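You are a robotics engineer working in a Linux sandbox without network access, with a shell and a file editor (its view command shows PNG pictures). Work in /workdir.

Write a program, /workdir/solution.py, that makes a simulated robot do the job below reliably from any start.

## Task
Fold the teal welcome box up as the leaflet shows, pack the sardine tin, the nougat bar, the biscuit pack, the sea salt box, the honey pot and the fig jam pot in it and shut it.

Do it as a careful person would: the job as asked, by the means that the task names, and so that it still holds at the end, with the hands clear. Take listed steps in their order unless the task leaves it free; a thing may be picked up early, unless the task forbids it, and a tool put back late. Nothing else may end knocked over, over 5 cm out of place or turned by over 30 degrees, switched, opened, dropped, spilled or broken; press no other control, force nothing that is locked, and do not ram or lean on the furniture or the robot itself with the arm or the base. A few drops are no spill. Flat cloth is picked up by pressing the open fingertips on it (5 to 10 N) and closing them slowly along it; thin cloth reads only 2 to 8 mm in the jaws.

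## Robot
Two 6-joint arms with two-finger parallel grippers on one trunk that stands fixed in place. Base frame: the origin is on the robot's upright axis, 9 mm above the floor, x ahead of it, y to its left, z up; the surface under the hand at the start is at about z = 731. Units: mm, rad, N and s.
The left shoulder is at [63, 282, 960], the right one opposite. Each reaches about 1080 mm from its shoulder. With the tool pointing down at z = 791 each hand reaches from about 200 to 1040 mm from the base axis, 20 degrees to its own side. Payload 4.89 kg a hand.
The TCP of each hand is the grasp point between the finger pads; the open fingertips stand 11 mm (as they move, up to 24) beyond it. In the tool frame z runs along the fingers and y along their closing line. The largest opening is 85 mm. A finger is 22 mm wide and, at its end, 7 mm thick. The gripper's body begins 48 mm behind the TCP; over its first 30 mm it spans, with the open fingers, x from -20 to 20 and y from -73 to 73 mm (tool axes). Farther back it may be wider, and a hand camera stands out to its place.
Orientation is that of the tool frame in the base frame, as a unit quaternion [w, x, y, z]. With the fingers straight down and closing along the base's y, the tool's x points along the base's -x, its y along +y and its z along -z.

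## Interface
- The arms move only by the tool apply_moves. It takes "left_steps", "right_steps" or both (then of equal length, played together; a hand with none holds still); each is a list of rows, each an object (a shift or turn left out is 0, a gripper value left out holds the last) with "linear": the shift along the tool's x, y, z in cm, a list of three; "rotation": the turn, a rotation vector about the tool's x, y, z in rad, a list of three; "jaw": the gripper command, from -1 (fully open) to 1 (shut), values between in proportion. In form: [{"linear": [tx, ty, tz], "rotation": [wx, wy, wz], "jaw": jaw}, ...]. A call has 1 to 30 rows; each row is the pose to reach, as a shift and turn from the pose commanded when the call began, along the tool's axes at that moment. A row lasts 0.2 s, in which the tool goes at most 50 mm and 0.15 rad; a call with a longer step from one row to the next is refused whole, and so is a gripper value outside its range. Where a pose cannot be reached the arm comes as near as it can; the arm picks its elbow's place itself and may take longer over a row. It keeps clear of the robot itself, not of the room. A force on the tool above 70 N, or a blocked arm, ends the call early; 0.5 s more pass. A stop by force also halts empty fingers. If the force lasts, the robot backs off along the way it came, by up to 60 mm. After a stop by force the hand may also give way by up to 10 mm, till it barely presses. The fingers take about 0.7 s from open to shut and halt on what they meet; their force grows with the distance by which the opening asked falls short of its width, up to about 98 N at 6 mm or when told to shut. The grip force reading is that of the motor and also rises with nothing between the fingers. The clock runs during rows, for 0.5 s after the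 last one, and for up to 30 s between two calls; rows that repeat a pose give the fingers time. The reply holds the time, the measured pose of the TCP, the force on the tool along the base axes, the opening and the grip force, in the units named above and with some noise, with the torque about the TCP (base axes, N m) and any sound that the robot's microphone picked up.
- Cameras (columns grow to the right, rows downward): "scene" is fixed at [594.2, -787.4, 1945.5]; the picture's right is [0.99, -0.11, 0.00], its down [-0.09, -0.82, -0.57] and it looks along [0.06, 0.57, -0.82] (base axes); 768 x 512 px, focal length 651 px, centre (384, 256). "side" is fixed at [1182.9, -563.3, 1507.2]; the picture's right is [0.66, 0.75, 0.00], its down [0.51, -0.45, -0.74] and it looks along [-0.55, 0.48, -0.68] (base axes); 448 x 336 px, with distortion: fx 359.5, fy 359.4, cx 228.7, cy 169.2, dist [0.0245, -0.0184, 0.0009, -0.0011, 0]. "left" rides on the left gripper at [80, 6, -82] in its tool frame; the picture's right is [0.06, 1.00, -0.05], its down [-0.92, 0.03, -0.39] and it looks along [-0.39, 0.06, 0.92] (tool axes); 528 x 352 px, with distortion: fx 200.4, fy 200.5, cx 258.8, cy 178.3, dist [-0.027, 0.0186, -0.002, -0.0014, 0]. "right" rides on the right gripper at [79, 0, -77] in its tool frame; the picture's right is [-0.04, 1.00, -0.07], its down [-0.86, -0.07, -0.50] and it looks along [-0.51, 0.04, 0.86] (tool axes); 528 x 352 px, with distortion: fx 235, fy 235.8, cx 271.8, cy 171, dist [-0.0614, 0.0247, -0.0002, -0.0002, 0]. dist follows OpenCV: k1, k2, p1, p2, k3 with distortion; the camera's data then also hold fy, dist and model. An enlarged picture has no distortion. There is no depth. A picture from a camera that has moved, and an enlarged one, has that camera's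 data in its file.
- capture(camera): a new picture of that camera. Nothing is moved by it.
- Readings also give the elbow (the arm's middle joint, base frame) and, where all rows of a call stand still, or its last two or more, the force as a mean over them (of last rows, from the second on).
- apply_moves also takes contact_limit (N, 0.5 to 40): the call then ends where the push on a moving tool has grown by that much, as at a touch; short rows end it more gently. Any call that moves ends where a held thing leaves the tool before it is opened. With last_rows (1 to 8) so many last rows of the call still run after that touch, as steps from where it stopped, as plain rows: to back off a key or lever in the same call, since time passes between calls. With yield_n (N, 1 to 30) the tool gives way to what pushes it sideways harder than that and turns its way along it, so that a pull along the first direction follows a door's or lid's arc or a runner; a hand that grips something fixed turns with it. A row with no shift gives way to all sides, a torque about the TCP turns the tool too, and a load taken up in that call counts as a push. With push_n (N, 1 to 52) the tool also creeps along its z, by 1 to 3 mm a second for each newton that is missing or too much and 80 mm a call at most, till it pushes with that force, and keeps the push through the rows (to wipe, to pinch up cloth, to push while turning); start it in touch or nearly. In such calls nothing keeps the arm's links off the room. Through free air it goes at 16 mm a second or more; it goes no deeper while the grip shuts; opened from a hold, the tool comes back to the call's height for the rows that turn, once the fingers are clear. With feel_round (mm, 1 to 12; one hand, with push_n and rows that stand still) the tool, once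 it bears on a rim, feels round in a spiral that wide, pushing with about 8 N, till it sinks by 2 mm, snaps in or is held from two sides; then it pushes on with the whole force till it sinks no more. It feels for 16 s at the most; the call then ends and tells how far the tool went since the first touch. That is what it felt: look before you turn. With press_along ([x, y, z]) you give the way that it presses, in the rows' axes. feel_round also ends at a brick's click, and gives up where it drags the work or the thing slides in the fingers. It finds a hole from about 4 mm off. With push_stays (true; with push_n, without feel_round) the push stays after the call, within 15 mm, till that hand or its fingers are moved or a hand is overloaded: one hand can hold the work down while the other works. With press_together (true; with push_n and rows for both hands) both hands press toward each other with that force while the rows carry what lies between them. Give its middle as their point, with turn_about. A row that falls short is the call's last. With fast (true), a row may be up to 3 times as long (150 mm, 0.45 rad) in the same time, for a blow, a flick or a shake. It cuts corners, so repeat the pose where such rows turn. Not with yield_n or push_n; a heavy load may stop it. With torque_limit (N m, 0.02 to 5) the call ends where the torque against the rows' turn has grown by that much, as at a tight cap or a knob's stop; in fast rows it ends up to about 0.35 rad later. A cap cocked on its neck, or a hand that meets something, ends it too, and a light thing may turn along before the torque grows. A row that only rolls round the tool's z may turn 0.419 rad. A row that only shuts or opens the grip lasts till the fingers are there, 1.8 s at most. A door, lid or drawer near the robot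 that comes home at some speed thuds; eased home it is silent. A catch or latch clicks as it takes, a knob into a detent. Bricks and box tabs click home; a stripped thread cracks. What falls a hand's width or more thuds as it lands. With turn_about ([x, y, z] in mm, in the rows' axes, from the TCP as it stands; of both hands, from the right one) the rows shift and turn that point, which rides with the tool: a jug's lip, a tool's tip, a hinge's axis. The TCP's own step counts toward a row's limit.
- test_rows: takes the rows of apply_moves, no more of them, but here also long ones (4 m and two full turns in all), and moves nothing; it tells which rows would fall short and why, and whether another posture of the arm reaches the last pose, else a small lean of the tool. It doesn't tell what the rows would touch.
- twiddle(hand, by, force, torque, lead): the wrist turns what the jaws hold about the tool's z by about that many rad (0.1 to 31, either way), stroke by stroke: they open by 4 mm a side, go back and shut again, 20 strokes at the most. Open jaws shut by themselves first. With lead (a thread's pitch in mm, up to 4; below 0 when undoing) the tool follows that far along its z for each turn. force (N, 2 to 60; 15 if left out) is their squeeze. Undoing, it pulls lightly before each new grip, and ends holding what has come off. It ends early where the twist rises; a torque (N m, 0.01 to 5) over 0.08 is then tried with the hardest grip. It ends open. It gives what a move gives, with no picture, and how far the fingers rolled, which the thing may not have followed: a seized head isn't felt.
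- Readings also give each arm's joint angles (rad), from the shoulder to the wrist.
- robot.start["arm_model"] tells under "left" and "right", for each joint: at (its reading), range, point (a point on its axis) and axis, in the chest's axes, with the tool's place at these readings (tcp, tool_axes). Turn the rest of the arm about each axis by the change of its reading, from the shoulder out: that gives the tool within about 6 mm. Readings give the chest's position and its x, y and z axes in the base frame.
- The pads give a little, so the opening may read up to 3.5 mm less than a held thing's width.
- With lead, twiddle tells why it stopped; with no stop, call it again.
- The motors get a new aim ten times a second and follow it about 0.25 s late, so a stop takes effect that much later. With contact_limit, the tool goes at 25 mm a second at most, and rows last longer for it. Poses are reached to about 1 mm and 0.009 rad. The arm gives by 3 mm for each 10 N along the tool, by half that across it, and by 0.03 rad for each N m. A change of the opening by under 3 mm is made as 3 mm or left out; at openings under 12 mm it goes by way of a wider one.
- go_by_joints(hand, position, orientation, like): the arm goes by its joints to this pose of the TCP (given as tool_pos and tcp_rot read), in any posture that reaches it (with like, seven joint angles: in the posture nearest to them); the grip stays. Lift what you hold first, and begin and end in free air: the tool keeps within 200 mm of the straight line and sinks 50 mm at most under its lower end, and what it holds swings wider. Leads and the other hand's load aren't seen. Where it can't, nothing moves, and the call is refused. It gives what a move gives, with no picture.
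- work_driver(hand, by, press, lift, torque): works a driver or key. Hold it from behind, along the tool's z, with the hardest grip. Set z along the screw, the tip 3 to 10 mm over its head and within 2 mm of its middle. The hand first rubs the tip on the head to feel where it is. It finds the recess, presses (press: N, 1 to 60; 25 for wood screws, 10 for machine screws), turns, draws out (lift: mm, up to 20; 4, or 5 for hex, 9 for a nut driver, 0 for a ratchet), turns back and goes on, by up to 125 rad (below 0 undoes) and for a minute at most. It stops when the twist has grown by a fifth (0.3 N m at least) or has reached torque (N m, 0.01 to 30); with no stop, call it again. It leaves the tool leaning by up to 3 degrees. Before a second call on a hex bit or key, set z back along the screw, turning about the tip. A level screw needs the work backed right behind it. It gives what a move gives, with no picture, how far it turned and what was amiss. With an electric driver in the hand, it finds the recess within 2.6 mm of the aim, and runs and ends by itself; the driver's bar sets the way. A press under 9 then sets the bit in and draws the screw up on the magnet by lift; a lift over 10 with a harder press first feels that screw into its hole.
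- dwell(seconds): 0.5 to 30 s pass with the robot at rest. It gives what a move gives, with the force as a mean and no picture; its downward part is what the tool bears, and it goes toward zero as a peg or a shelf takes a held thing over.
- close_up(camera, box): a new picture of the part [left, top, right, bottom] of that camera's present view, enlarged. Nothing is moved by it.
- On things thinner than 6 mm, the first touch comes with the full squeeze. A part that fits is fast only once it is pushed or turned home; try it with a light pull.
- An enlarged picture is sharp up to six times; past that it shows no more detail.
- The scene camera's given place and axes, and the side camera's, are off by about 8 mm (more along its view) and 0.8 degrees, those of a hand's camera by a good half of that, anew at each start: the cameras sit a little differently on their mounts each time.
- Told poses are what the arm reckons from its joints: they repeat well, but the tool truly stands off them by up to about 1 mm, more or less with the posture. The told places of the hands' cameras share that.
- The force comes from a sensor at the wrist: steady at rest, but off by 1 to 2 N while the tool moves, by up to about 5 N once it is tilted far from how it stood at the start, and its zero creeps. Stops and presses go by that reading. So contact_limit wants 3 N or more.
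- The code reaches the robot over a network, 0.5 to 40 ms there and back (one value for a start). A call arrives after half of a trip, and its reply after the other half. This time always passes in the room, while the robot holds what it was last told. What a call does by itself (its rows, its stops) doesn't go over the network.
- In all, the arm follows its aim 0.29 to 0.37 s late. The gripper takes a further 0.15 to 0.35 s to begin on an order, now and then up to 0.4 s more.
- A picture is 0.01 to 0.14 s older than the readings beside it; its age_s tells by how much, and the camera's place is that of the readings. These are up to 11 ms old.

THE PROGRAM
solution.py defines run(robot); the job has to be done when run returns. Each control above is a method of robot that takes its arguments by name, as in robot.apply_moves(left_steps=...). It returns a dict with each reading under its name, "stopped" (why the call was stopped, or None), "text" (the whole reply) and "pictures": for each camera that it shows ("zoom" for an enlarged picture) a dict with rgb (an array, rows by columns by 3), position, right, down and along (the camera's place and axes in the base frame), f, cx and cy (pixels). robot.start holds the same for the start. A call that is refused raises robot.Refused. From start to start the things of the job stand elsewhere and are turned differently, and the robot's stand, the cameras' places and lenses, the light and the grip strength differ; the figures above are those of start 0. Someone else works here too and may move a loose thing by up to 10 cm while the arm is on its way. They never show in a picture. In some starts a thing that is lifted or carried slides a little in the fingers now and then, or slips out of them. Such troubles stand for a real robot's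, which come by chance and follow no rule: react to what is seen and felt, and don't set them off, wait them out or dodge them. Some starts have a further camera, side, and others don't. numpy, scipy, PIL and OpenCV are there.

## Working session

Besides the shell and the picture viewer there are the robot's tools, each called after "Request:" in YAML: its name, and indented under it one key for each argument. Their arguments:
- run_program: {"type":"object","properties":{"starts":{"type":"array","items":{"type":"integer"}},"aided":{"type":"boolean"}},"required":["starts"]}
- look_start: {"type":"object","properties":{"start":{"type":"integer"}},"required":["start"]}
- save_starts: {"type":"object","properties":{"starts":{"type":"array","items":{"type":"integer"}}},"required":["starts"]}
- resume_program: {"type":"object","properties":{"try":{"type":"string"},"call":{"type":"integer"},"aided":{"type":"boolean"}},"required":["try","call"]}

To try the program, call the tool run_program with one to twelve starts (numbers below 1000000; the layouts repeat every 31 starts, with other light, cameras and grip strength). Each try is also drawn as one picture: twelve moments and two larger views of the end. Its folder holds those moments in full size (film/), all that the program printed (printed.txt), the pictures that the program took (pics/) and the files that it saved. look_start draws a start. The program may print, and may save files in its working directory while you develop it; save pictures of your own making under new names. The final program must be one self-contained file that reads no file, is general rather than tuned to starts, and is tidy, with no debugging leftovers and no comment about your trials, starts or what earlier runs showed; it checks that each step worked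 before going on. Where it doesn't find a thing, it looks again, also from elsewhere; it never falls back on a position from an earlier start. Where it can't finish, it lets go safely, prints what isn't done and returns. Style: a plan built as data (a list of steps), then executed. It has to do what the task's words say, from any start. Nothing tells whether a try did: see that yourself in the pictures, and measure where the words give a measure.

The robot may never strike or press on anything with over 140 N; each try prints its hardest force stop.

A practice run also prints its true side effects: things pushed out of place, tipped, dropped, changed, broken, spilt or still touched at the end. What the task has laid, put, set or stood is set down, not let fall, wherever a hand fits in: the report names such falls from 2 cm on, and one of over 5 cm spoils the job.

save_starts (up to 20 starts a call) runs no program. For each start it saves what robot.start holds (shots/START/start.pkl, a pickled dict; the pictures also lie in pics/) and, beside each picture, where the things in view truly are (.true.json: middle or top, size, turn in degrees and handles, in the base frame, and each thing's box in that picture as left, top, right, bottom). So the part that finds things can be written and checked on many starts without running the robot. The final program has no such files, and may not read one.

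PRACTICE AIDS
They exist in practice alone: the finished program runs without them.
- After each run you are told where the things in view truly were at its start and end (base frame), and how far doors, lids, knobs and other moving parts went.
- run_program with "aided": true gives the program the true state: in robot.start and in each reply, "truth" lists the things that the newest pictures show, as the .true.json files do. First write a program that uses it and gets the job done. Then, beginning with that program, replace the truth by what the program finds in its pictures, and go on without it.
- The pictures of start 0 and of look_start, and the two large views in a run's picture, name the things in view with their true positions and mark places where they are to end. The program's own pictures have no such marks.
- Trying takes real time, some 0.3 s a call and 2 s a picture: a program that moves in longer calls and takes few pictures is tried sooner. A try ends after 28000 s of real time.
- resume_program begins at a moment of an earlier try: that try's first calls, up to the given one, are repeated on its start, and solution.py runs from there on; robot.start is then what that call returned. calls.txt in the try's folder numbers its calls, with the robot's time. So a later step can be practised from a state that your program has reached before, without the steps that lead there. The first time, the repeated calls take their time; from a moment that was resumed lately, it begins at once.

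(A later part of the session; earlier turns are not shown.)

View /workdir/pics/a.png

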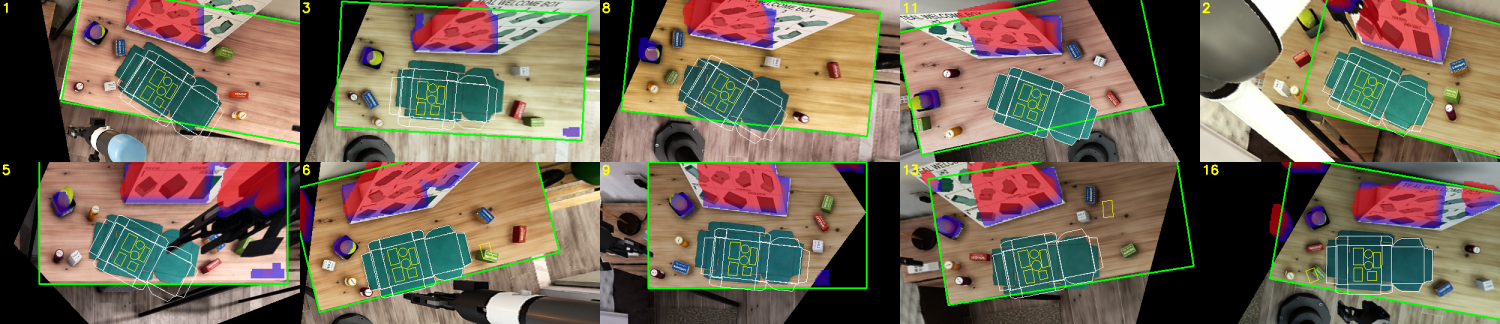

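Request:
run_program:
  starts: [13,19,10,29]
  aided: true

```text
start 13: the program ran to its end; ended at 592 s after 265 calls; force stops 0; side effects: welcome box flap is still touched; picture: runs/043_start13/film.png
truly, at the start (base frame, mm): teal welcome box middle [711.0, 33.0, 740.0], turned -177.0 degrees; sardine tin middle [1054.0, -274.0, 750.0], turned 179.0 degrees; teal welcome box inside top [712.0, 31.0, 741.0], turned -177.0 degrees; nougat bar middle [750.0, 278.0, 749.0], turned 88.0 degrees; biscuit pack middle [780.0, -466.0, 753.0], turned 120.0 degrees; sea salt box middle [948.0, -241.0, 756.0], turned -77.0 degrees; honey pot middle [706.0, 401.0, 758.0], turned 107.0 degrees; fig jam pot middle [630.0, 349.0, 758.0], turned -138.0 degrees; teal welcome box inner wall middle [702.0, 199.0, 740.0], turned to -0.0 degrees (shut 90.0, open 0.0); teal welcome box wall top middle [704.0, 172.0, 740.0], turned to -0.0 degrees (shut 90.0, open 0.0); teal welcome box front wall middle [705.0, 144.0, 740.0], turned to -0.0 degrees (shut 90.0, open 0.0); teal welcome box right front ear middle [584.0, 139.0, 740.0], turned to -0.0 degrees (shut 90.0, open 0.0); teal welcome box left front ear middle [826.0, 152.0, 740.0], turned to -0.0 degrees (shut 90.0, open 0.0); teal welcome box right side middle [590.0, 26.0, 740.0], turned to -0.0 degrees (shut 90.0, open 0.0); tennis ball middle [895.0, 422.0, 775.0], turned -29.0 degrees; teal welcome box left side middle [832.0, 40.0, 740.0], turned to 0.0 degrees (shut 90.0, open 0.0)
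truly, at the end (base frame, mm): teal welcome box middle [658.0, -319.0, 810.0], turned 180.0 degrees; sardine tin middle [1054.0, -274.0, 750.0], turned 179.0 degrees; teal welcome box inside top [657.0, -319.0, 812.0], turned 180.0 degrees; nougat bar middle [750.0, 278.0, 749.0], turned 88.0 degrees; biscuit pack middle [780.0, -466.0, 753.0], turned 120.0 degrees; sea salt box middle [948.0, -241.0, 756.0], turned -77.0 degrees; honey pot middle [706.0, 401.0, 758.0], turned 107.0 degrees; fig jam pot middle [630.0, 349.0, 758.0], turned -138.0 degrees; teal welcome box lid flap middle [598.0, -399.0, 1094.0], turned to -0.2 degrees (shut 90.0, open 0.0); teal welcome box lid middle [619.0, -400.0, 995.0], turned to 31.0 degrees (shut 90.0, open 0.0); teal welcome box left lid wing middle [727.0, -400.0, 1021.0], turned to 0.0 degrees (shut 90.0, open 0.0); teal welcome box right lid wing middle [509.0, -400.0, 975.0], turned to 0.0 degrees (shut 90.0, open 0.0); teal welcome box back wall middle [640.0, -388.0, 894.0], turned to 10.2 degrees (shut 90.0, open 0.0); teal welcome box right back ear middle [573.0, -357.0, 876.0], turned to 81.9 degrees (shut 90.0, open 0.0); teal welcome box left back ear middle [709.0, -357.0, 904.0], turned to 83.4 degrees (shut 90.0, open 0.0); teal welcome box left side middle [749.0, -300.0, 845.0], turned to 89.6 degrees (shut 90.0, open 0.0)
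truly, parts that move: teal welcome box inner wall turns from 90 (shut) to 0 (open) degrees: -0 at the start, -0 to 109.4 on the way, 90.7 at the end; teal welcome box wall top turns from 90 (shut) to 0 (open) degrees: -0 at the start, -0 to 98.6 on the way, 88.5 at the end; teal welcome box front wall turns from 90 (shut) to 0 (open) degrees: -0 at the start, -0 to 90.8 on the way, 89.4 at the end; teal welcome box right front ear turns from 90 (shut) to 0 (open) degrees: -0 at the start, -67.1 to 97.6 on the way, 89.6 at the end; teal welcome box left front ear turns from 90 (shut) to 0 (open) degrees: -0 at the start, -60.2 to 96.9 on the way, 89.6 at the end; teal welcome box right side turns from 90 (shut) to 0 (open) degrees: -0 at the start, -0 to 158.2 on the way, 89 at the end; teal welcome box left side turns from 90 (shut) to 0 (open) degrees: 0 at the start, 0 to 156.2 on the way, 89.6 at the end; teal welcome box lid flap turns from 90 (shut) to 0 (open) degrees: 0 at the start, -11.1 to 7.8 on the way, -0.2 at the end
c0 t44 find_blank   |  e-1,-0,0
Trying again: the blank does not slide.
c21 t99 make_room   |  e-0,0,0
c40 t139 far side FS=89/88 | FS88 FFE-32 FBE-32 e-0,-0,-1
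c62 t168 near side NS=89/87 | FS88 FBE-32 NS87 NFE-32 NBE-32 e1,-1,0
Trying again: the far front ear does not stay in.
c79 t228 far front ear FFE=74/74 FFE=77/77 FFE=80/80 FFE=80/80 FFE=80/80 FFE=83/82 | FS81 FFE82 FBE-32 NS87 NBE-32 e1,-1,0
Trying again: the near front ear does not stay in.
c105 t290 near front ear NFE=72/75 NFE=77/78 NFE=80/80 NFE=80/80 NFE=80/80 NFE=83/82 | FS81 FBE-32 NS75 NFE82 NBE-32 e1,-1,0
c131 t367 roll_front  FW=43/42 WT=106/37 | FW89 WT88 IW91 FS90 FFE90 NS89 NFE90 e1,-2,0
c171 t414 far back ear FBE=80/78 FBE=83/81 FBE=84/84 | FW89 WT88 IW91 FS90 FFE90 FBE84 NS89 NFE90 e-1,0,0
Trying again: the near back ear does not stay in.
c193 t456 near back ear NBE=77/76 NBE=82/79 NBE=83/82 NBE=84/82 | FW89 WT88 IW91 FS90 FFE90 NS89 NFE90 NBE82 e-1,0,0
c211 t479 raise_back  BW=14/? | FW89 WT88 IW91 FS90 FFE90 FBE84 NS89 NFE90 e-1,0,0
c219 t490 take_lid   | FW89 WT88 IW91 lid62 flap8 FS90 NS89 NBE82 e1,59,0
Trying again: the far wing does not stay in.
c223 t587 far wing farW=54/0 farW=53/0 farW=54/0 farW=53/0 farW=53/0 farW=52/0 | BW19 lid63 flap7 FS90 FBE83 NBE82 e1,57,0
Stopped: the far wing does not stay in. Not done: fold the far wing in; fold the near wing in; fold the flap; pack the sardine tin; pack the nougat bar; pack the biscuit pack; pack the sea salt box; pack the honey pot; pack the fig jam pot; shut the lid.

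start 19: the program ran to its end; ended at 218 s after 72 calls; force stops 0; side effects: none; picture: runs/043_start19/film.png
truly, at the start (base frame, mm): teal welcome box middle [816.0, -23.0, 741.0], turned 178.0 degrees; sardine tin middle [754.0, -429.0, 750.0], turned 56.0 degrees; teal welcome box inside top [816.0, -25.0, 743.0], turned 178.0 degrees; nougat bar middle [852.0, 351.0, 751.0], turned -97.0 degrees; biscuit pack middle [971.0, -387.0, 754.0], turned -66.0 degrees; sea salt box middle [784.0, 457.0, 758.0], turned -87.0 degrees; honey pot middle [1078.0, -278.0, 758.0], turned 135.0 degrees; fig jam pot middle [912.0, 477.0, 758.0], turned -153.0 degrees; teal welcome box right lid wing middle [697.0, -240.0, 741.0], turned to 0.0 degrees (shut 90.0, open 0.0); teal welcome box right back ear middle [691.0, -130.0, 741.0], turned to 0.0 degrees (shut 90.0, open 0.0); teal welcome box lid flap middle [804.0, -342.0, 741.0], turned to 0.0 degrees (shut 90.0, open 0.0); teal welcome box lid middle [808.0, -241.0, 741.0], turned to 0.0 degrees (shut 90.0, open 0.0); teal welcome box back wall middle [812.0, -135.0, 741.0], turned to -0.0 degrees (shut 90.0, open 0.0); teal welcome box right side middle [695.0, -19.0, 741.0], turned to 0.0 degrees (shut 90.0, open 0.0); teal welcome box right front ear middle [699.0, 93.0, 741.0], turned to -0.0 degrees (shut 90.0, open 0.0); teal welcome box left lid wing middle [919.0, -248.0, 741.0], turned to 0.0 degrees (shut 90.0, open 0.0)
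truly, at the end (base frame, mm): teal welcome box middle [816.0, -24.0, 741.0], turned 178.0 degrees; sardine tin middle [754.0, -444.0, 750.0], turned -2.0 degrees; teal welcome box inside top [816.0, -26.0, 743.0], turned 178.0 degrees; nougat bar middle [852.0, 351.0, 751.0], turned -97.0 degrees; biscuit pack middle [971.0, -387.0, 754.0], turned -66.0 degrees; sea salt box middle [784.0, 457.0, 758.0], turned -87.0 degrees; honey pot middle [1078.0, -278.0, 758.0], turned 135.0 degrees; fig jam pot middle [912.0, 477.0, 758.0], turned -153.0 degrees; teal welcome box right lid wing middle [697.0, -240.0, 741.0], turned to 0.1 degrees (shut 90.0, open 0.0); teal welcome box lid flap middle [804.0, -342.0, 741.0], turned to -0.0 degrees (shut 90.0, open 0.0)
truly, parts that move: teal welcome box right lid wing turns from 90 (shut) to 0 (open) degrees: 0 at the start, 0 to 0.1 on the way, 0.1 at the end; teal welcome box right back ear turns from 90 (shut) to 0 (open) degrees: 0 at the start, 0 to 0 on the way, 0 at the end; teal welcome box lid flap turns from 90 (shut) to 0 (open) degrees: 0 at the start, 0 to 0 on the way, -0 at the end; teal welcome box lid turns from 90 (shut) to 0 (open) degrees: 0 at the start, 0 to 0 on the way, -0 at the end; teal welcome box back wall turns from 90 (shut) to 0 (open) degrees: -0 at the start, -0 to -0 on the way, 0 at the end; teal welcome box right side turns from 90 (shut) to 0 (open) degrees: 0 at the start, 0 to 0 on the way, 0 at the end; teal welcome box right front ear turns from 90 (shut) to 0 (open) degrees: -0 at the start, -0 to -0 on the way, -0 at the end; teal welcome box left lid wing turns from 90 (shut) to 0 (open) degrees: 0 at the start, 0 to 0.1 on the way, 0.1 at the end
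c0 t44 find_blank   |  e-0,1,-0
Trying again: the blank does not slide.
Trying again: the blank does not slide.
c21 t213 make_room   |  e-1,0,-0
Stopped: the blank does not slide. Not done: make room to work; fold the far side up; fold the near side up; turn the far front ear in; turn the near front ear in; raise the front wall and roll it over the ears; turn the far back ear in; turn the near back ear in; raise the back wall; take the lid up; fold the far wing in; fold the near wing in; fold the flap; pack the sardine tin; pack the nougat bar; pack the biscuit pack; pack the sea salt box; pack the honey pot; pack the fig jam pot; shut the lid.

start 10: the program ran to its end; ended at 798 s after 413 calls; force stops 0; side effects: none; picture: runs/043_start10/film.png
truly, at the start (base frame, mm): teal welcome box middle [760.0, 6.0, 733.0], turned 180.0 degrees; sardine tin middle [836.0, 305.0, 742.0], turned -91.0 degrees; teal welcome box inside top [760.0, 5.0, 735.0], turned 180.0 degrees; nougat bar middle [695.0, 248.0, 743.0], turned 127.0 degrees; biscuit pack middle [903.0, -340.0, 748.0], turned 139.0 degrees; sea salt box middle [716.0, 444.0, 748.0], turned -52.0 degrees; honey pot middle [818.0, -356.0, 750.0], turned 1.0 degrees; fig jam pot middle [713.0, -361.0, 750.0], turned -112.0 degrees; teal welcome box inner wall middle [761.0, 173.0, 733.0], turned to -0.0 degrees (shut 90.0, open 0.0); teal welcome box wall top middle [761.0, 146.0, 733.0], turned to -0.0 degrees (shut 90.0, open 0.0); teal welcome box right front ear middle [639.0, 120.0, 733.0], turned to -0.0 degrees (shut 90.0, open 0.0); teal welcome box front wall middle [760.0, 118.0, 733.0], turned to -0.0 degrees (shut 90.0, open 0.0); teal welcome box lid flap middle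 [757.0, -312.0, 733.0], turned to 0.0 degrees (shut 90.0, open 0.0); teal welcome box left front ear middle [881.0, 118.0, 733.0], turned to -0.0 degrees (shut 90.0, open 0.0); teal welcome box right side middle [638.0, 7.0, 733.0], turned to 0.0 degrees (shut 90.0, open 0.0); teal welcome box right lid wing middle [647.0, -213.0, 733.0], turned to 0.0 degrees (shut 90.0, open 0.0)
truly, at the end (base frame, mm): teal welcome box middle [743.0, 74.0, 733.0], turned 179.0 degrees; sardine tin middle [788.0, 106.0, 745.0], turned -1.0 degrees; teal welcome box inside top [743.0, 72.0, 735.0], turned 179.0 degrees; nougat bar middle [766.0, 13.0, 746.0], turned 180.0 degrees; biscuit pack middle [692.0, 107.0, 751.0], turned 179.0 degrees; sea salt box middle [687.0, 37.0, 751.0], turned -91.0 degrees; honey pot middle [798.0, 55.0, 753.0], turned 89.0 degrees; fig jam pot middle [740.0, 54.0, 753.0], turned -56.0 degrees; teal welcome box wall top middle [744.0, 158.0, 782.0], turned to 90.1 degrees (shut 90.0, open 0.0); teal welcome box right front ear middle [676.0, 158.0, 758.0], turned to 89.6 degrees (shut 90.0, open 0.0); teal welcome box front wall middle [744.0, 161.0, 758.0], turned to 89.4 degrees (shut 90.0, open 0.0); teal welcome box lid flap middle [744.0, 149.0, 762.0], turned to 87.0 degrees (shut 90.0, open 0.0)
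truly, parts that move: teal welcome box inner wall turns from 90 (shut) to 0 (open) degrees: -0 at the start, -0 to 109.3 on the way, 89.1 at the end; teal welcome box wall top turns from 90 (shut) to 0 (open) degrees: -0 at the start, -0 to 98.8 on the way, 90.1 at the end; teal welcome box right front ear turns from 90 (shut) to 0 (open) degrees: -0 at the start, -67.5 to 97.8 on the way, 89.6 at the end; teal welcome box front wall turns from 90 (shut) to 0 (open) degrees: -0 at the start, -0 to 90.8 on the way, 89.4 at the end; teal welcome box lid flap turns from 90 (shut) to 0 (open) degrees: 0 at the start, -5.1 to 124.2 on the way, 87 at the end; teal welcome box left front ear turns from 90 (shut) to 0 (open) degrees: -0 at the start, -64.8 to 97.8 on the way, 89.6 at the end; teal welcome box right side turns from 90 (shut) to 0 (open) degrees: 0 at the start, 0 to 158 on the way, 89.2 at the end; teal welcome box right lid wing turns from 90 (shut) to 0 (open) degrees: 0 at the start, 0 to 96.6 on the way, 87.9 at the end
c0 t46 find_blank   |  e1,-1,-1
c23 t96 make_room   |  e0,-0,-0
c46 t136 far side FS=89/88 | FS88 FFE-32 FBE-32 e-0,-0,-0
c68 t162 near side NS=88/86 | FS88 FBE-32 NS86 NFE-33 NBE-33 e1,-0,-0
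c84 t193 far front ear FFE=74/75 FFE=78/79 FFE=82/81 | FS81 FFE81 FBE-32 NS86 NBE-33 e1,-0,-0
c98 t225 near front ear NFE=76/76 NFE=80/79 NFE=83/82 | FS81 FBE-32 NS81 NFE82 NBE-33 e1,-0,-0
c112 t300 roll_front  FW=43/43 WT=46/38 | FW89 WT90 IW89 FS90 FFE90 NS90 NFE90 e1,-1,-0
c151 t346 far back ear FBE=80/78 FBE=83/81 FBE=86/84 | FW89 WT90 IW89 FS90 FFE90 FBE84 NS90 NFE90 e-0,0,-0
c173 t378 near back ear NBE=78/77 NBE=83/81 NBE=84/83 | FW89 WT90 IW89 FS90 FFE90 NS90 NFE90 NBE83 e-0,0,-0
c187 t401 raise_back  BW=30/? | FW89 WT90 IW89 flap1 FS90 FFE90 NS89 NFE90 e-0,0,-0
c195 t411 take_lid   | FW89 WT90 IW89 lid39 flap-2 FFE90 NS89 NFE90 e2,16,-0
c199 t452 far wing farW=76/78 farW=82/84 farW=88/89 | BW49 lid40 FS90 FBE87 farW89 NBE86 e2,25,-0
c218 t494 near wing nearW=80/76 nearW=84/83 nearW=90/88 | WT90 BW48 lid40 farW89 NS89 NBE86 nearW88 e2,25,-0
c237 t524 fold_flap  BW=28/? flap=62/? | FW89 WT90 IW89 flap62 FS90 FFE90 NS89 NFE90 e-1,1,0
c256 t560 pack sardine tin  | [-44 -32   4] y0 t0 e-0,-1,0
c278 t589 pack nougat bar  | [-23  61   4] y1 t0 e-0,-0,0
c299 t630 pack biscuit pack  | [ 52 -33   4] y0 t0 e-0,-1,0
c320 t660 pack sea salt box  | [56 38  4] y0 t0 e0,-1,0
c339 t699 pack honey pot  | [-55  19   4] y0 t0 e0,-0,1
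Trying again: it slipped out of the fingers.
c360 t753 pack fig jam pot  | [ 3 20  4] y35 t0 e0,-0,0
c392 t795 shut_lid  lid=98/93 flap=90/87 | FW89 WT90 IW89 lid93 flap87 NS89 NFE90 nearW88 e-1,-2,1
The box is folded, packed and shut.

start 29: the program ran to its end; ended at 172 s after 60 calls; force stops 0; side effects: none; picture: runs/043_start29/film.png
truly, at the start (base frame, mm): teal welcome box middle [826.0, -82.0, 741.0], turned 136.0 degrees; sardine tin middle [749.0, -461.0, 750.0], turned 32.0 degrees; teal welcome box inside top [824.0, -83.0, 742.0], turned 136.0 degrees; nougat bar middle [659.0, -557.0, 751.0], turned 23.0 degrees; biscuit pack middle [801.0, 197.0, 755.0], turned 145.0 degrees; sea salt box middle [861.0, 263.0, 755.0], turned -89.0 degrees; honey pot middle [1051.0, 257.0, 758.0], turned 176.0 degrees; fig jam pot middle [750.0, -650.0, 758.0], turned 122.0 degrees; teal welcome box lid flap middle [604.0, -311.0, 741.0], turned to 0.0 degrees (shut 90.0, open 0.0); teal welcome box right lid wing middle [592.0, -163.0, 741.0], turned to 0.0 degrees (shut 90.0, open 0.0); teal welcome box lid middle [674.0, -238.0, 741.0], turned to 0.0 degrees (shut 90.0, open 0.0); teal welcome box left lid wing middle [752.0, -317.0, 741.0], turned to 0.0 degrees (shut 90.0, open 0.0); teal welcome box right back ear middle [662.0, -77.0, 741.0], turned to 0.0 degrees (shut 90.0, open 0.0); teal welcome box right side middle [739.0, 2.0, 741.0], turned to 0.0 degrees (shut 90.0, open 0.0); teal welcome box back wall middle [748.0, -162.0, 741.0], turned to -0.0 degrees (shut 90.0, open 0.0); teal welcome box right front ear middle [817.0, 83.0, 741.0], turned to -0.0 degrees (shut 90.0, open 0.0)
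truly, at the end (base frame, mm): teal welcome box middle [812.0, -73.0, 741.0], turned 150.0 degrees; sardine tin middle [749.0, -461.0, 750.0], turned 32.0 degrees; teal welcome box inside top [811.0, -74.0, 742.0], turned 150.0 degrees; nougat bar middle [659.0, -557.0, 751.0], turned 23.0 degrees; biscuit pack middle [801.0, 197.0, 755.0], turned 145.0 degrees; sea salt box middle [861.0, 263.0, 755.0], turned -89.0 degrees; honey pot middle [1051.0, 257.0, 758.0], turned 176.0 degrees; fig jam pot middle [750.0, -650.0, 758.0], turned 122.0 degrees; teal welcome box lid flap middle [651.0, -348.0, 741.0], turned to -0.0 degrees (shut 90.0, open 0.0); teal welcome box lid middle [702.0, -260.0, 741.0], turned to 0.0 degrees (shut 90.0, open 0.0); teal welcome box right lid wing middle [605.0, -207.0, 741.0], turned to 0.1 degrees (shut 90.0, open 0.0); teal welcome box left lid wing middle [797.0, -319.0, 741.0], turned to 0.1 degrees (shut 90.0, open 0.0)
truly, parts that move: teal welcome box lid flap turns from 90 (shut) to 0 (open) degrees: 0 at the start, 0 to 0 on the way, -0 at the end; teal welcome box right lid wing turns from 90 (shut) to 0 (open) degrees: 0 at the start, 0 to 0.1 on the way, 0.1 at the end; teal welcome box lid turns from 90 (shut) to 0 (open) degrees: 0 at the start, 0 to 0 on the way, 0 at the end; teal welcome box left lid wing turns from 90 (shut) to 0 (open) degrees: 0 at the start, 0 to 0.1 on the way, 0.1 at the end; teal welcome box right back ear turns from 90 (shut) to 0 (open) degrees: 0 at the start, 0 to 0 on the way, 0 at the end; teal welcome box right side turns from 90 (shut) to 0 (open) degrees: 0 at the start, 0 to 0 on the way, 0 at the end; teal welcome box back wall turns from 90 (shut) to 0 (open) degrees: -0 at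 the start, -0 to -0 on the way, -0 at the end; teal welcome box right front ear turns from 90 (shut) to 0 (open) degrees: -0 at the start, -0 to -0 on the way, 0 at the end
c0 t46 find_blank   |  e1,1,0
Trying again: the blank does not slide.
Trying again: the blank does not slide.
c22 t168 make_room   |  e1,0,-1
Stopped: the blank does not slide. Not done: make room to work; fold the far side up; fold the near side up; turn the far front ear in; turn the near front ear in; raise the front wall and roll it over the ears; turn the far back ear in; turn the near back ear in; raise the back wall; take the lid up; fold the far wing in; fold the near wing in; fold the flap; pack the sardine tin; pack the nougat bar; pack the biscuit pack; pack the sea salt box; pack the honey pot; pack the fig jam pot; shut the lid.
```

```bash
cd /workdir && ls && ls runs | tail -20 && wc -l src/*.py && cat build.sh
```

```text
build.sh
dev
full.txt
mont.py
pics
runs
shots
solution.py
src
start0
tools_truth.py
033_start14
033_start22
033_start7
033_start9
034_start13
035_start13
036_start13
037_start13
038_start13
039_start13
040_start13
041_start13
042_start1
042_start11
042_start3
042_start8
043_start10
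043_start13
043_start19
043_start29
   20 src/dev_a.py
   46 src/dev_b.py
   24 src/dev_log.py
  383 src/p1_core.py
  259 src/p2_box.py
  172 src/p3_things.py
  201 src/p4_survey.py
  309 src/p5_carry.py
  347 src/p6_fold.py
   52 src/p7_plan.py
 1813 total
#!/bin/bash
cd /workdir; cat src/p[0-9]*.py $(for d in "$@"; do echo src/dev_$d.py; done) > solution.py; python3 -c "import solution" && wc -l solution.py
```

```bash
cd /workdir && cat src/p1_core.py
```

```text
"""Fold the teal welcome box, pack six things in it and shut it.

Most poses are given in the box frame: its origin lies on the table under the middle of the box's
floor, x points to the robot, y to the lid (the robot's right) and z up. Units: mm, degrees, N.
A pose is (fingertip, rotation matrix, opening); an opening of None leaves the jaws as they are.
"""
from dataclasses import dataclass, replace
from functools import cache
from itertools import product

import cv2
import numpy as np
from scipy.optimize import least_squares
from scipy.spatial.transform import Rotation

X, Y, Z = np.eye(3)
HANDS = ("left", "right")
OTHER = {"left": "right", "right": "left"}
SIDE = {"left": -1, "right": 1}


class Trouble(Exception):
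    """A step did not work."""


class Dropped(Trouble):
    """The carried thing left the fingers."""


# ---------------------------------------------------------------------------------- geometry

def vec(*values):
    return np.array(values, float)


def unit(v):
    return v / np.maximum(np.linalg.norm(v, axis=-1, keepdims=True), 1e-9)


def raised(points, height):
    return np.concatenate([points, np.full((*points.shape[:-1], 1), float(height))], -1)


def ramp(value, zero, one):
    return np.clip((value - zero) / (one - zero), 0, 1)


def cos_sin(angle):
    return np.cos(np.radians(angle)), np.sin(np.radians(angle))


def heading(v):
    return np.degrees(np.arctan2(v[1], v[0]))


def wrap(angle, period=360):
    return (angle + period / 2) % period - period / 2


def turn(axis, angle):
    return cv2.Rodrigues(np.radians(angle) * axis)[0]


def upright(angle):
    """The direction in the y-z plane that lies this far above +y."""
    return vec(0, *cos_sin(angle))


def tool(spin=0.0, lean_x=0.0, lean_y=0.0):
    """Fingers down, the camera turned from +x by spin, the wrist leaning toward +x and +y."""
    return turn(vec(-lean_y, lean_x, 0), 1) @ turn(Z, spin) @ np.diag([1.0, -1.0, -1.0])


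def spin_and_lean(rot):
    """The inverse of tool()."""
    up = -rot[:, 2]
    lean = np.degrees(np.arccos(np.clip(up[2], -1, 1))) * up[:2] / max(np.hypot(*up[:2]), 1e-9)
    return vec(heading(turn(vec(lean[1], -lean[0], 0), 1) @ rot[:, 0]), *lean)


@dataclass
class Frame:
    """An upright frame, given in the robot's base frame."""
    origin: np.ndarray
    yaw: float

    @property
    def rot(self):
        c, s = cos_sin(self.yaw)
        return np.array([[c, -s, 0], [s, c, 0], [0, 0, 1]])

    def to_base(self, points):
        return self.origin + np.asarray(points, float) @ self.rot.T

    def from_base(self, points):
        return (points - self.origin) @ self.rot

    def moved(self, x, y, yaw=0.0, z=0.0):
        return Frame(self.to_base((x, y, z)), self.yaw + yaw)


def rectangle(x0, x1, y0, y1):
    return np.array([(x0, y0), (x1, y0), (x1, y1), (x0, y1)], float)


def edge_normals(outline):
    normals = unit((np.roll(outline, -1, 0) - outline)[:, ::-1] * (1, -1))
    return normals * np.sign(normals[0] @ (outline[0] - outline.mean(0)))


def rim_points(outline, spacing):
    """Points along a convex outline, with their outward normals."""
    points, normals = [], []
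    for start, end, normal in zip(outline, np.roll(outline, -1, 0), edge_normals(outline)):
        count = max(1, int(np.linalg.norm(end - start) / spacing))
        points.extend(start + (end - start) * (np.arange(count)[:, None] + 0.5) / count)
        normals.extend([normal] * count)
    return np.array(points), np.array(normals)


def outside(points, outline):
    """About how far points lie outside a convex outline; below zero they lie inside."""
    normals = edge_normals(outline)
    return (points[..., :2] @ normals.T - np.sum(normals * outline, 1)).max(-1)


def prism(outline, low, high, rot, shift):
    """A convex solid as the normals and offsets of its faces; the two flat faces come first."""
    sides = edge_normals(outline)
    normals = np.vstack([Z, -Z, raised(sides, 0)]) @ rot.T
    return normals, vec(high, -low, *np.sum(sides * outline, 1)) + normals @ shift


def cast(origin, rays, solids):
    """How far each ray goes till it meets a solid, and whether it meets one of the flat faces."""
    depth, flat = np.full(len(rays), np.inf), np.zeros(len(rays), bool)
    for normals, offsets in solids:
        slope = rays @ normals.T + 1e-12
        reach = (offsets - normals @ origin) / slope
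        entries = np.where(slope < 0, reach, -np.inf)
        entry = entries.max(1)
        met = (0 < entry) & (entry < np.minimum(depth, np.where(slope > 0, reach, np.inf).min(1)))
        depth[met], flat[met] = entry[met], entries[met].argmax(1) < 2
    return depth, flat


# ---------------------------------------------------------------------------------- the robot

PAD = 11.0  # half the width of a finger
SHUT_TIP = np.array([(x, side * y, z) for x in (-PAD, PAD) for side in (-1, 1)
                     for y, z in ((7, 0), (12.5, -6))])
WRIST, WRIST_OFFSET, WRIST_LINK, ARM_SPAN = 242.0, 133.6, 100.0, 806.0


def tip_length(gap):
    """How far the fingertips stand beyond the TCP at this opening."""
    return np.sqrt(57.15 ** 2 - (gap / 2 - 5.2) ** 2) - 32.9


def hand_parts(gap):
    """The hand as outlines in the tool's y and z, measured from the fingertips, each with its extent in x."""
    half, body = gap / 2, -78 - tip_length(gap)
    finger = [(PAD, [(half, 0), (half + 7, 0), (half + 12.5, -6), (half + 12.5, -30), (half, -38)]),
              (14, [(half + 12.5, -30), (half + 31, -47), (half + 34, -58), (half + 2, -58), (half + 2, -38)]),
              (19.5, [(half * 0.8, -56), (half + 33, -56), (62 + half / 6, body + 12), (37, body - 15), (5, body)])]
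    parts = [(np.array(outline) * (side, 1), -x, x) for x, outline in finger for side in (-1, 1)]
    return parts + [(rectangle(-40, 40, body - 160, body), -56, 40), (rectangle(-45, 45, body - 38, body - 4), 40, 97)]


@cache
def hand_points(gap):
    return np.array([(x, y, z) for outline, low, high in hand_parts(gap) for x in np.linspace(low, high, 5)
                     for y, z in (*outline, *rim_points(outline, 3)[0])])


def against(point, normal, rot):
    """The pose in which the shut fingers just touch a face at this point."""
    corners = SHUT_TIP @ rot.T
    height = corners @ normal
    weight = np.exp((height.min() - height) / 1.5)
    touching = weight @ corners / weight.sum()
    return point - touching - normal * (height.min() - touching @ normal), rot, 0


class Arms:
    """Moves the hands along lists of poses in the box frame."""

    def __init__(self, robot):
        self.robot = robot
        self.state = robot.start
        self.frame = Frame(vec(760, 0, 740), 180.0)
        chest, axes = vec(*self.state["chest position"]), np.array(self.state["chest axes"])
        self.shoulder = {hand: chest + robot.start["arm_model"][hand]["point"][0] @ axes for hand in HANDS}
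        self.aim = {hand: self.tcp(hand) for hand in HANDS}
        self.gap = {hand: min(self.width(hand), 85.0) for hand in HANDS}
        self.pressing = set()
        self.clicks = 0

    def tcp(self, hand):
        w, x, y, z = self.state[hand + "_tcp_rot"]
        return vec(*self.state[hand + "_tool_pos"]), Rotation.from_quat([x, y, z, w]).as_matrix()

    def pose(self, hand):
        """The measured fingertip and rotation."""
        tcp, rot = self.tcp(hand)
        return self.frame.from_base(tcp + tip_length(self.gap[hand]) * rot[:, 2]), self.frame.rot.T @ rot

    def width(self, hand):
        return self.state[hand + "_width"]

    def force(self, hand):
        return vec(*self.state[hand + "_wrist_force"]) @ self.frame.rot

    def solids(self):
        """Both hands in the base frame, a little enlarged and without their cameras."""
        solids = []
        for hand in HANDS:
            tcp, rot = self.tcp(hand)
            gap = np.clip(self.width(hand), 0, 85)
            solids += [prism(outline + 4 * unit(outline - outline.mean(0)), low - 3, high + 3, rot[:, [1, 2, 0]],
                             tcp + tip_length(gap) * rot[:, 2]) for outline, low, high in hand_parts(gap)[:-1]]
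        return solids

    def posture(self, hand, tcp, rot):
        """The arm's heading, its stretch and its last joint's angle at a pose in the base frame."""
        wrist = tcp - WRIST * rot[:, 2] - self.shoulder[hand]
        offset = SIDE[hand] * WRIST_OFFSET
        ahead = np.sqrt(max(wrist[:2] @ wrist[:2] - offset ** 2, 1.0))
        pan = heading(wrist) - heading((ahead, offset))
        across = vec(*cos_sin(pan + 90), 0)
        link = np.cross(rot[:, 2], across)
        link /= np.linalg.norm(link)
        stretch = np.linalg.norm(wrist - offset * across - WRIST_LINK * link)
        return pan, stretch, heading(-link @ rot)

    def lack(self, hand, pose, frame=None):
        """How much too far away a pose is; below zero it can be reached."""
        frame = frame or self.frame
        rot = frame.rot @ pose[1]
        tcp = frame.to_base(pose[0]) - tip_length(pose[2] or 0) * rot[:, 2]
        _, stretch, roll = self.posture(hand, tcp, rot)
        return stretch - ARM_SPAN if abs(roll) < 168 else np.inf

    def least_lean(self, hand, path_of):
        """The least lean toward the robot at which the hand reaches all of path_of(lean)."""
        for lean in range(0, 31, 3):
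            if all(self.lack(hand, pose) < 0 for pose in path_of(lean)):
                return lean
        raise Trouble(f"the {hand} hand cannot reach its work")

    def within_reach(self, hand, pose):
        """The pose, with the wrist leaning toward the shoulder as far as is needed to reach it."""
        tip, rot, gap = pose
        axis = unit(np.cross(Z, self.frame.from_base(self.shoulder[hand]) - tip))
        for lean in range(0, 60, 2):
            if self.lack(hand, (tip, turn(axis, lean) @ rot, self.gap[hand] if gap is None else gap)) < 0:
                return tip, turn(axis, lean) @ rot, gap
        return pose

    def _rows(self, paths, step):
        """Cut equally long lists of poses into rows (tcp, rotation, opening) in the base frame."""
        def numbers(hand, tip, rot, gap):
            pan, _, roll = self.posture(hand, tip - tip_length(gap) * rot[:, 2], rot)
            spin, *lean = spin_and_lean(rot)
            wound = pan + 180 + roll
            return vec(*tip, wound + wrap(spin - wound), *lean, gap)

        now = {}
        for hand in paths:
            tcp, rot = self.aim[hand]
            now[hand] = numbers(hand, tcp + tip_length(self.gap[hand]) * rot[:, 2], rot, self.gap[hand])
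        rows = {hand: [] for hand in paths}
        for poses in zip(*paths.values()):
            goal, count = {}, 1
            for hand, (tip, rot, gap) in zip(paths, poses):
                self.gap[hand] = self.gap[hand] if gap is None else float(np.clip(gap, 0, 85))
                goal[hand] = numbers(hand, self.frame.to_base(tip), self.frame.rot @ rot, self.gap[hand])
                change = goal[hand] - now[hand]
                spin, lean = np.radians([abs(change[3]), np.hypot(*change[4:6])])
                angle = np.sqrt(spin ** 2 + lean ** 2 + spin * lean)
                length = np.linalg.norm(change[:3]) + 24 * angle + 0.15 * abs(change[6])
                count = max(count, int(np.ceil(max(length / step, angle / 0.14))))
            for hand, pose in zip(paths, poses):
                for q in np.linspace(now[hand], goal[hand], count + 1)[1:]:
                    rot = tool(*q[3:6])
                    rows[hand].append((q[:3] - tip_length(q[6]) * rot[:, 2], rot,
                                       None if pose[2] is None else self.gap[hand]))
            now = goal
        return rows

    def _step(self, hand, row):
        tcp, rot = self.aim[hand]
        step = {"linear": (rot.T @ (row[0] - tcp) / 10).tolist(),
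                "rotation": Rotation.from_matrix(rot.T @ row[1]).as_rotvec().tolist()}
        return step if row[2] is None else {**step, "jaw": 1 - 2 * row[2] / 85}

    def move_together(self, paths, step=45.0, wait=0, carrying=False, **options):
        rows = {hand: path + path[-1:] * wait for hand, path in self._rows(paths, step).items()}
        while any(rows.values()):
            steps = {hand + "_steps": [self._step(hand, row) for row in rows[hand][:30]] for hand in rows}
            self.state = self.robot.apply_moves(**steps, **options)
            stopped, text = self.state["stopped"], self.state["text"]
            self.clicks += sum(line.count("click") for line in text.splitlines() if line.startswith("heard"))
            short = "out of reach" in text or "passed its limit" in text
            for hand in rows:
                lost_aim = stopped or short or "push_n" in options
                self.aim[hand] = self.tcp(hand) if lost_aim else rows[hand][:30][-1][:2]
            done = 30
            if stopped and "held thing" in stopped:
                if carrying:
                    raise Dropped("it slipped out of the fingers")
                # Card that lay against both fingers counts as held: go on from that row.
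                done = int(stopped.split()[3].rstrip(":")) - 1
            elif stopped and "contact_limit" in options:
                return
            elif stopped or short:
                raise Trouble(stopped or "a pose was out of reach")
            rows = {hand: path[min(done, len(path) - bool(stopped)):] for hand, path in rows.items()}

    def move(self, hand, *poses, **options):
        self.move_together({hand: poses}, **options)

    def settle(self, hand):
        """In free air: count further moves from where the hand really is."""
        self.aim[hand] = self.tcp(hand)

    def route(self, hand, pose, height):
        """Straight up to the height, across, and straight down to the pose."""
        tip, rot = self.pose(hand)
        return [self.within_reach(hand, (vec(*tip[:2], max(tip[2], height)), rot, None)),
                self.within_reach(hand, (vec(*pose[0][:2], max(pose[0][2], height)), *pose[1:])), pose]

    def travel(self, hand, pose, height=95.0, **options):
        self.move(hand, *self.route(hand, pose, height), wait=1, **options)
        self.settle(hand)

    def rest_pose(self, hand):
        """Out of the other hand's way, with a view of the hand's own half of the table."""
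        place = self.frame.from_base(vec(600, -SIDE[hand] * 400, self.frame.origin[2] + 350))
        return place, self.frame.rot.T @ tool(180, -12), 0

    def rest(self, *hands, height=180.0):
        self.move_together({hand: self.route(hand, self.rest_pose(hand), height) for hand in hands}, wait=1)
        for hand in hands:
            self.settle(hand)

    def lower(self, hand, pose, limit, **options):
        """Go down gently till something is met; returns how far above the pose that was."""
        self.move(hand, pose, step=4, contact_limit=limit, **options)
        self.settle(hand)
        return self.pose(hand)[0][2] - pose[0][2]

    def touch(self, hand, place, rot):
        """Set the shut fingers on the flat card; returns the force reading from before the touch."""
        self.travel(hand, against(vec(*place, 14), Z, rot))
        free = self.force(hand)
        for depth in (-3, -7, -11):
            self.move(hand, against(vec(*place, depth), Z, rot), step=4)
            if (self.force(hand) - free)[2] > 5:
                return free
        raise Trouble("the card is not felt where it was seen")

    def press(self, hand, place, rot, force):
        """Hold the card down, with no sideways push, until the hand is moved again."""
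        free, shift = self.touch(hand, place, rot), np.zeros(3)
        self.settle(hand)
        self.pressing.add(hand)
        for _ in range(3):
            self.move(hand, (self.pose(hand)[0] + shift, rot, None), wait=4,
                      push_n=force, push_stays=True, press_along=(-Z @ rot).tolist())
            felt = self.force(hand) - free
            if np.hypot(*felt[:2]) < 3 and felt[2] > 0.8 * force:
                break
            shift = vec(*felt[:2], 0) / 3.5

    def lift_off(self, hand):
        if hand in self.pressing:
            self.pressing.remove(hand)
            self.settle(hand)
            tip, rot = self.pose(hand)
            self.move(hand, (tip + 100 * Z, rot, None), step=25, wait=1)
            self.settle(hand)
```

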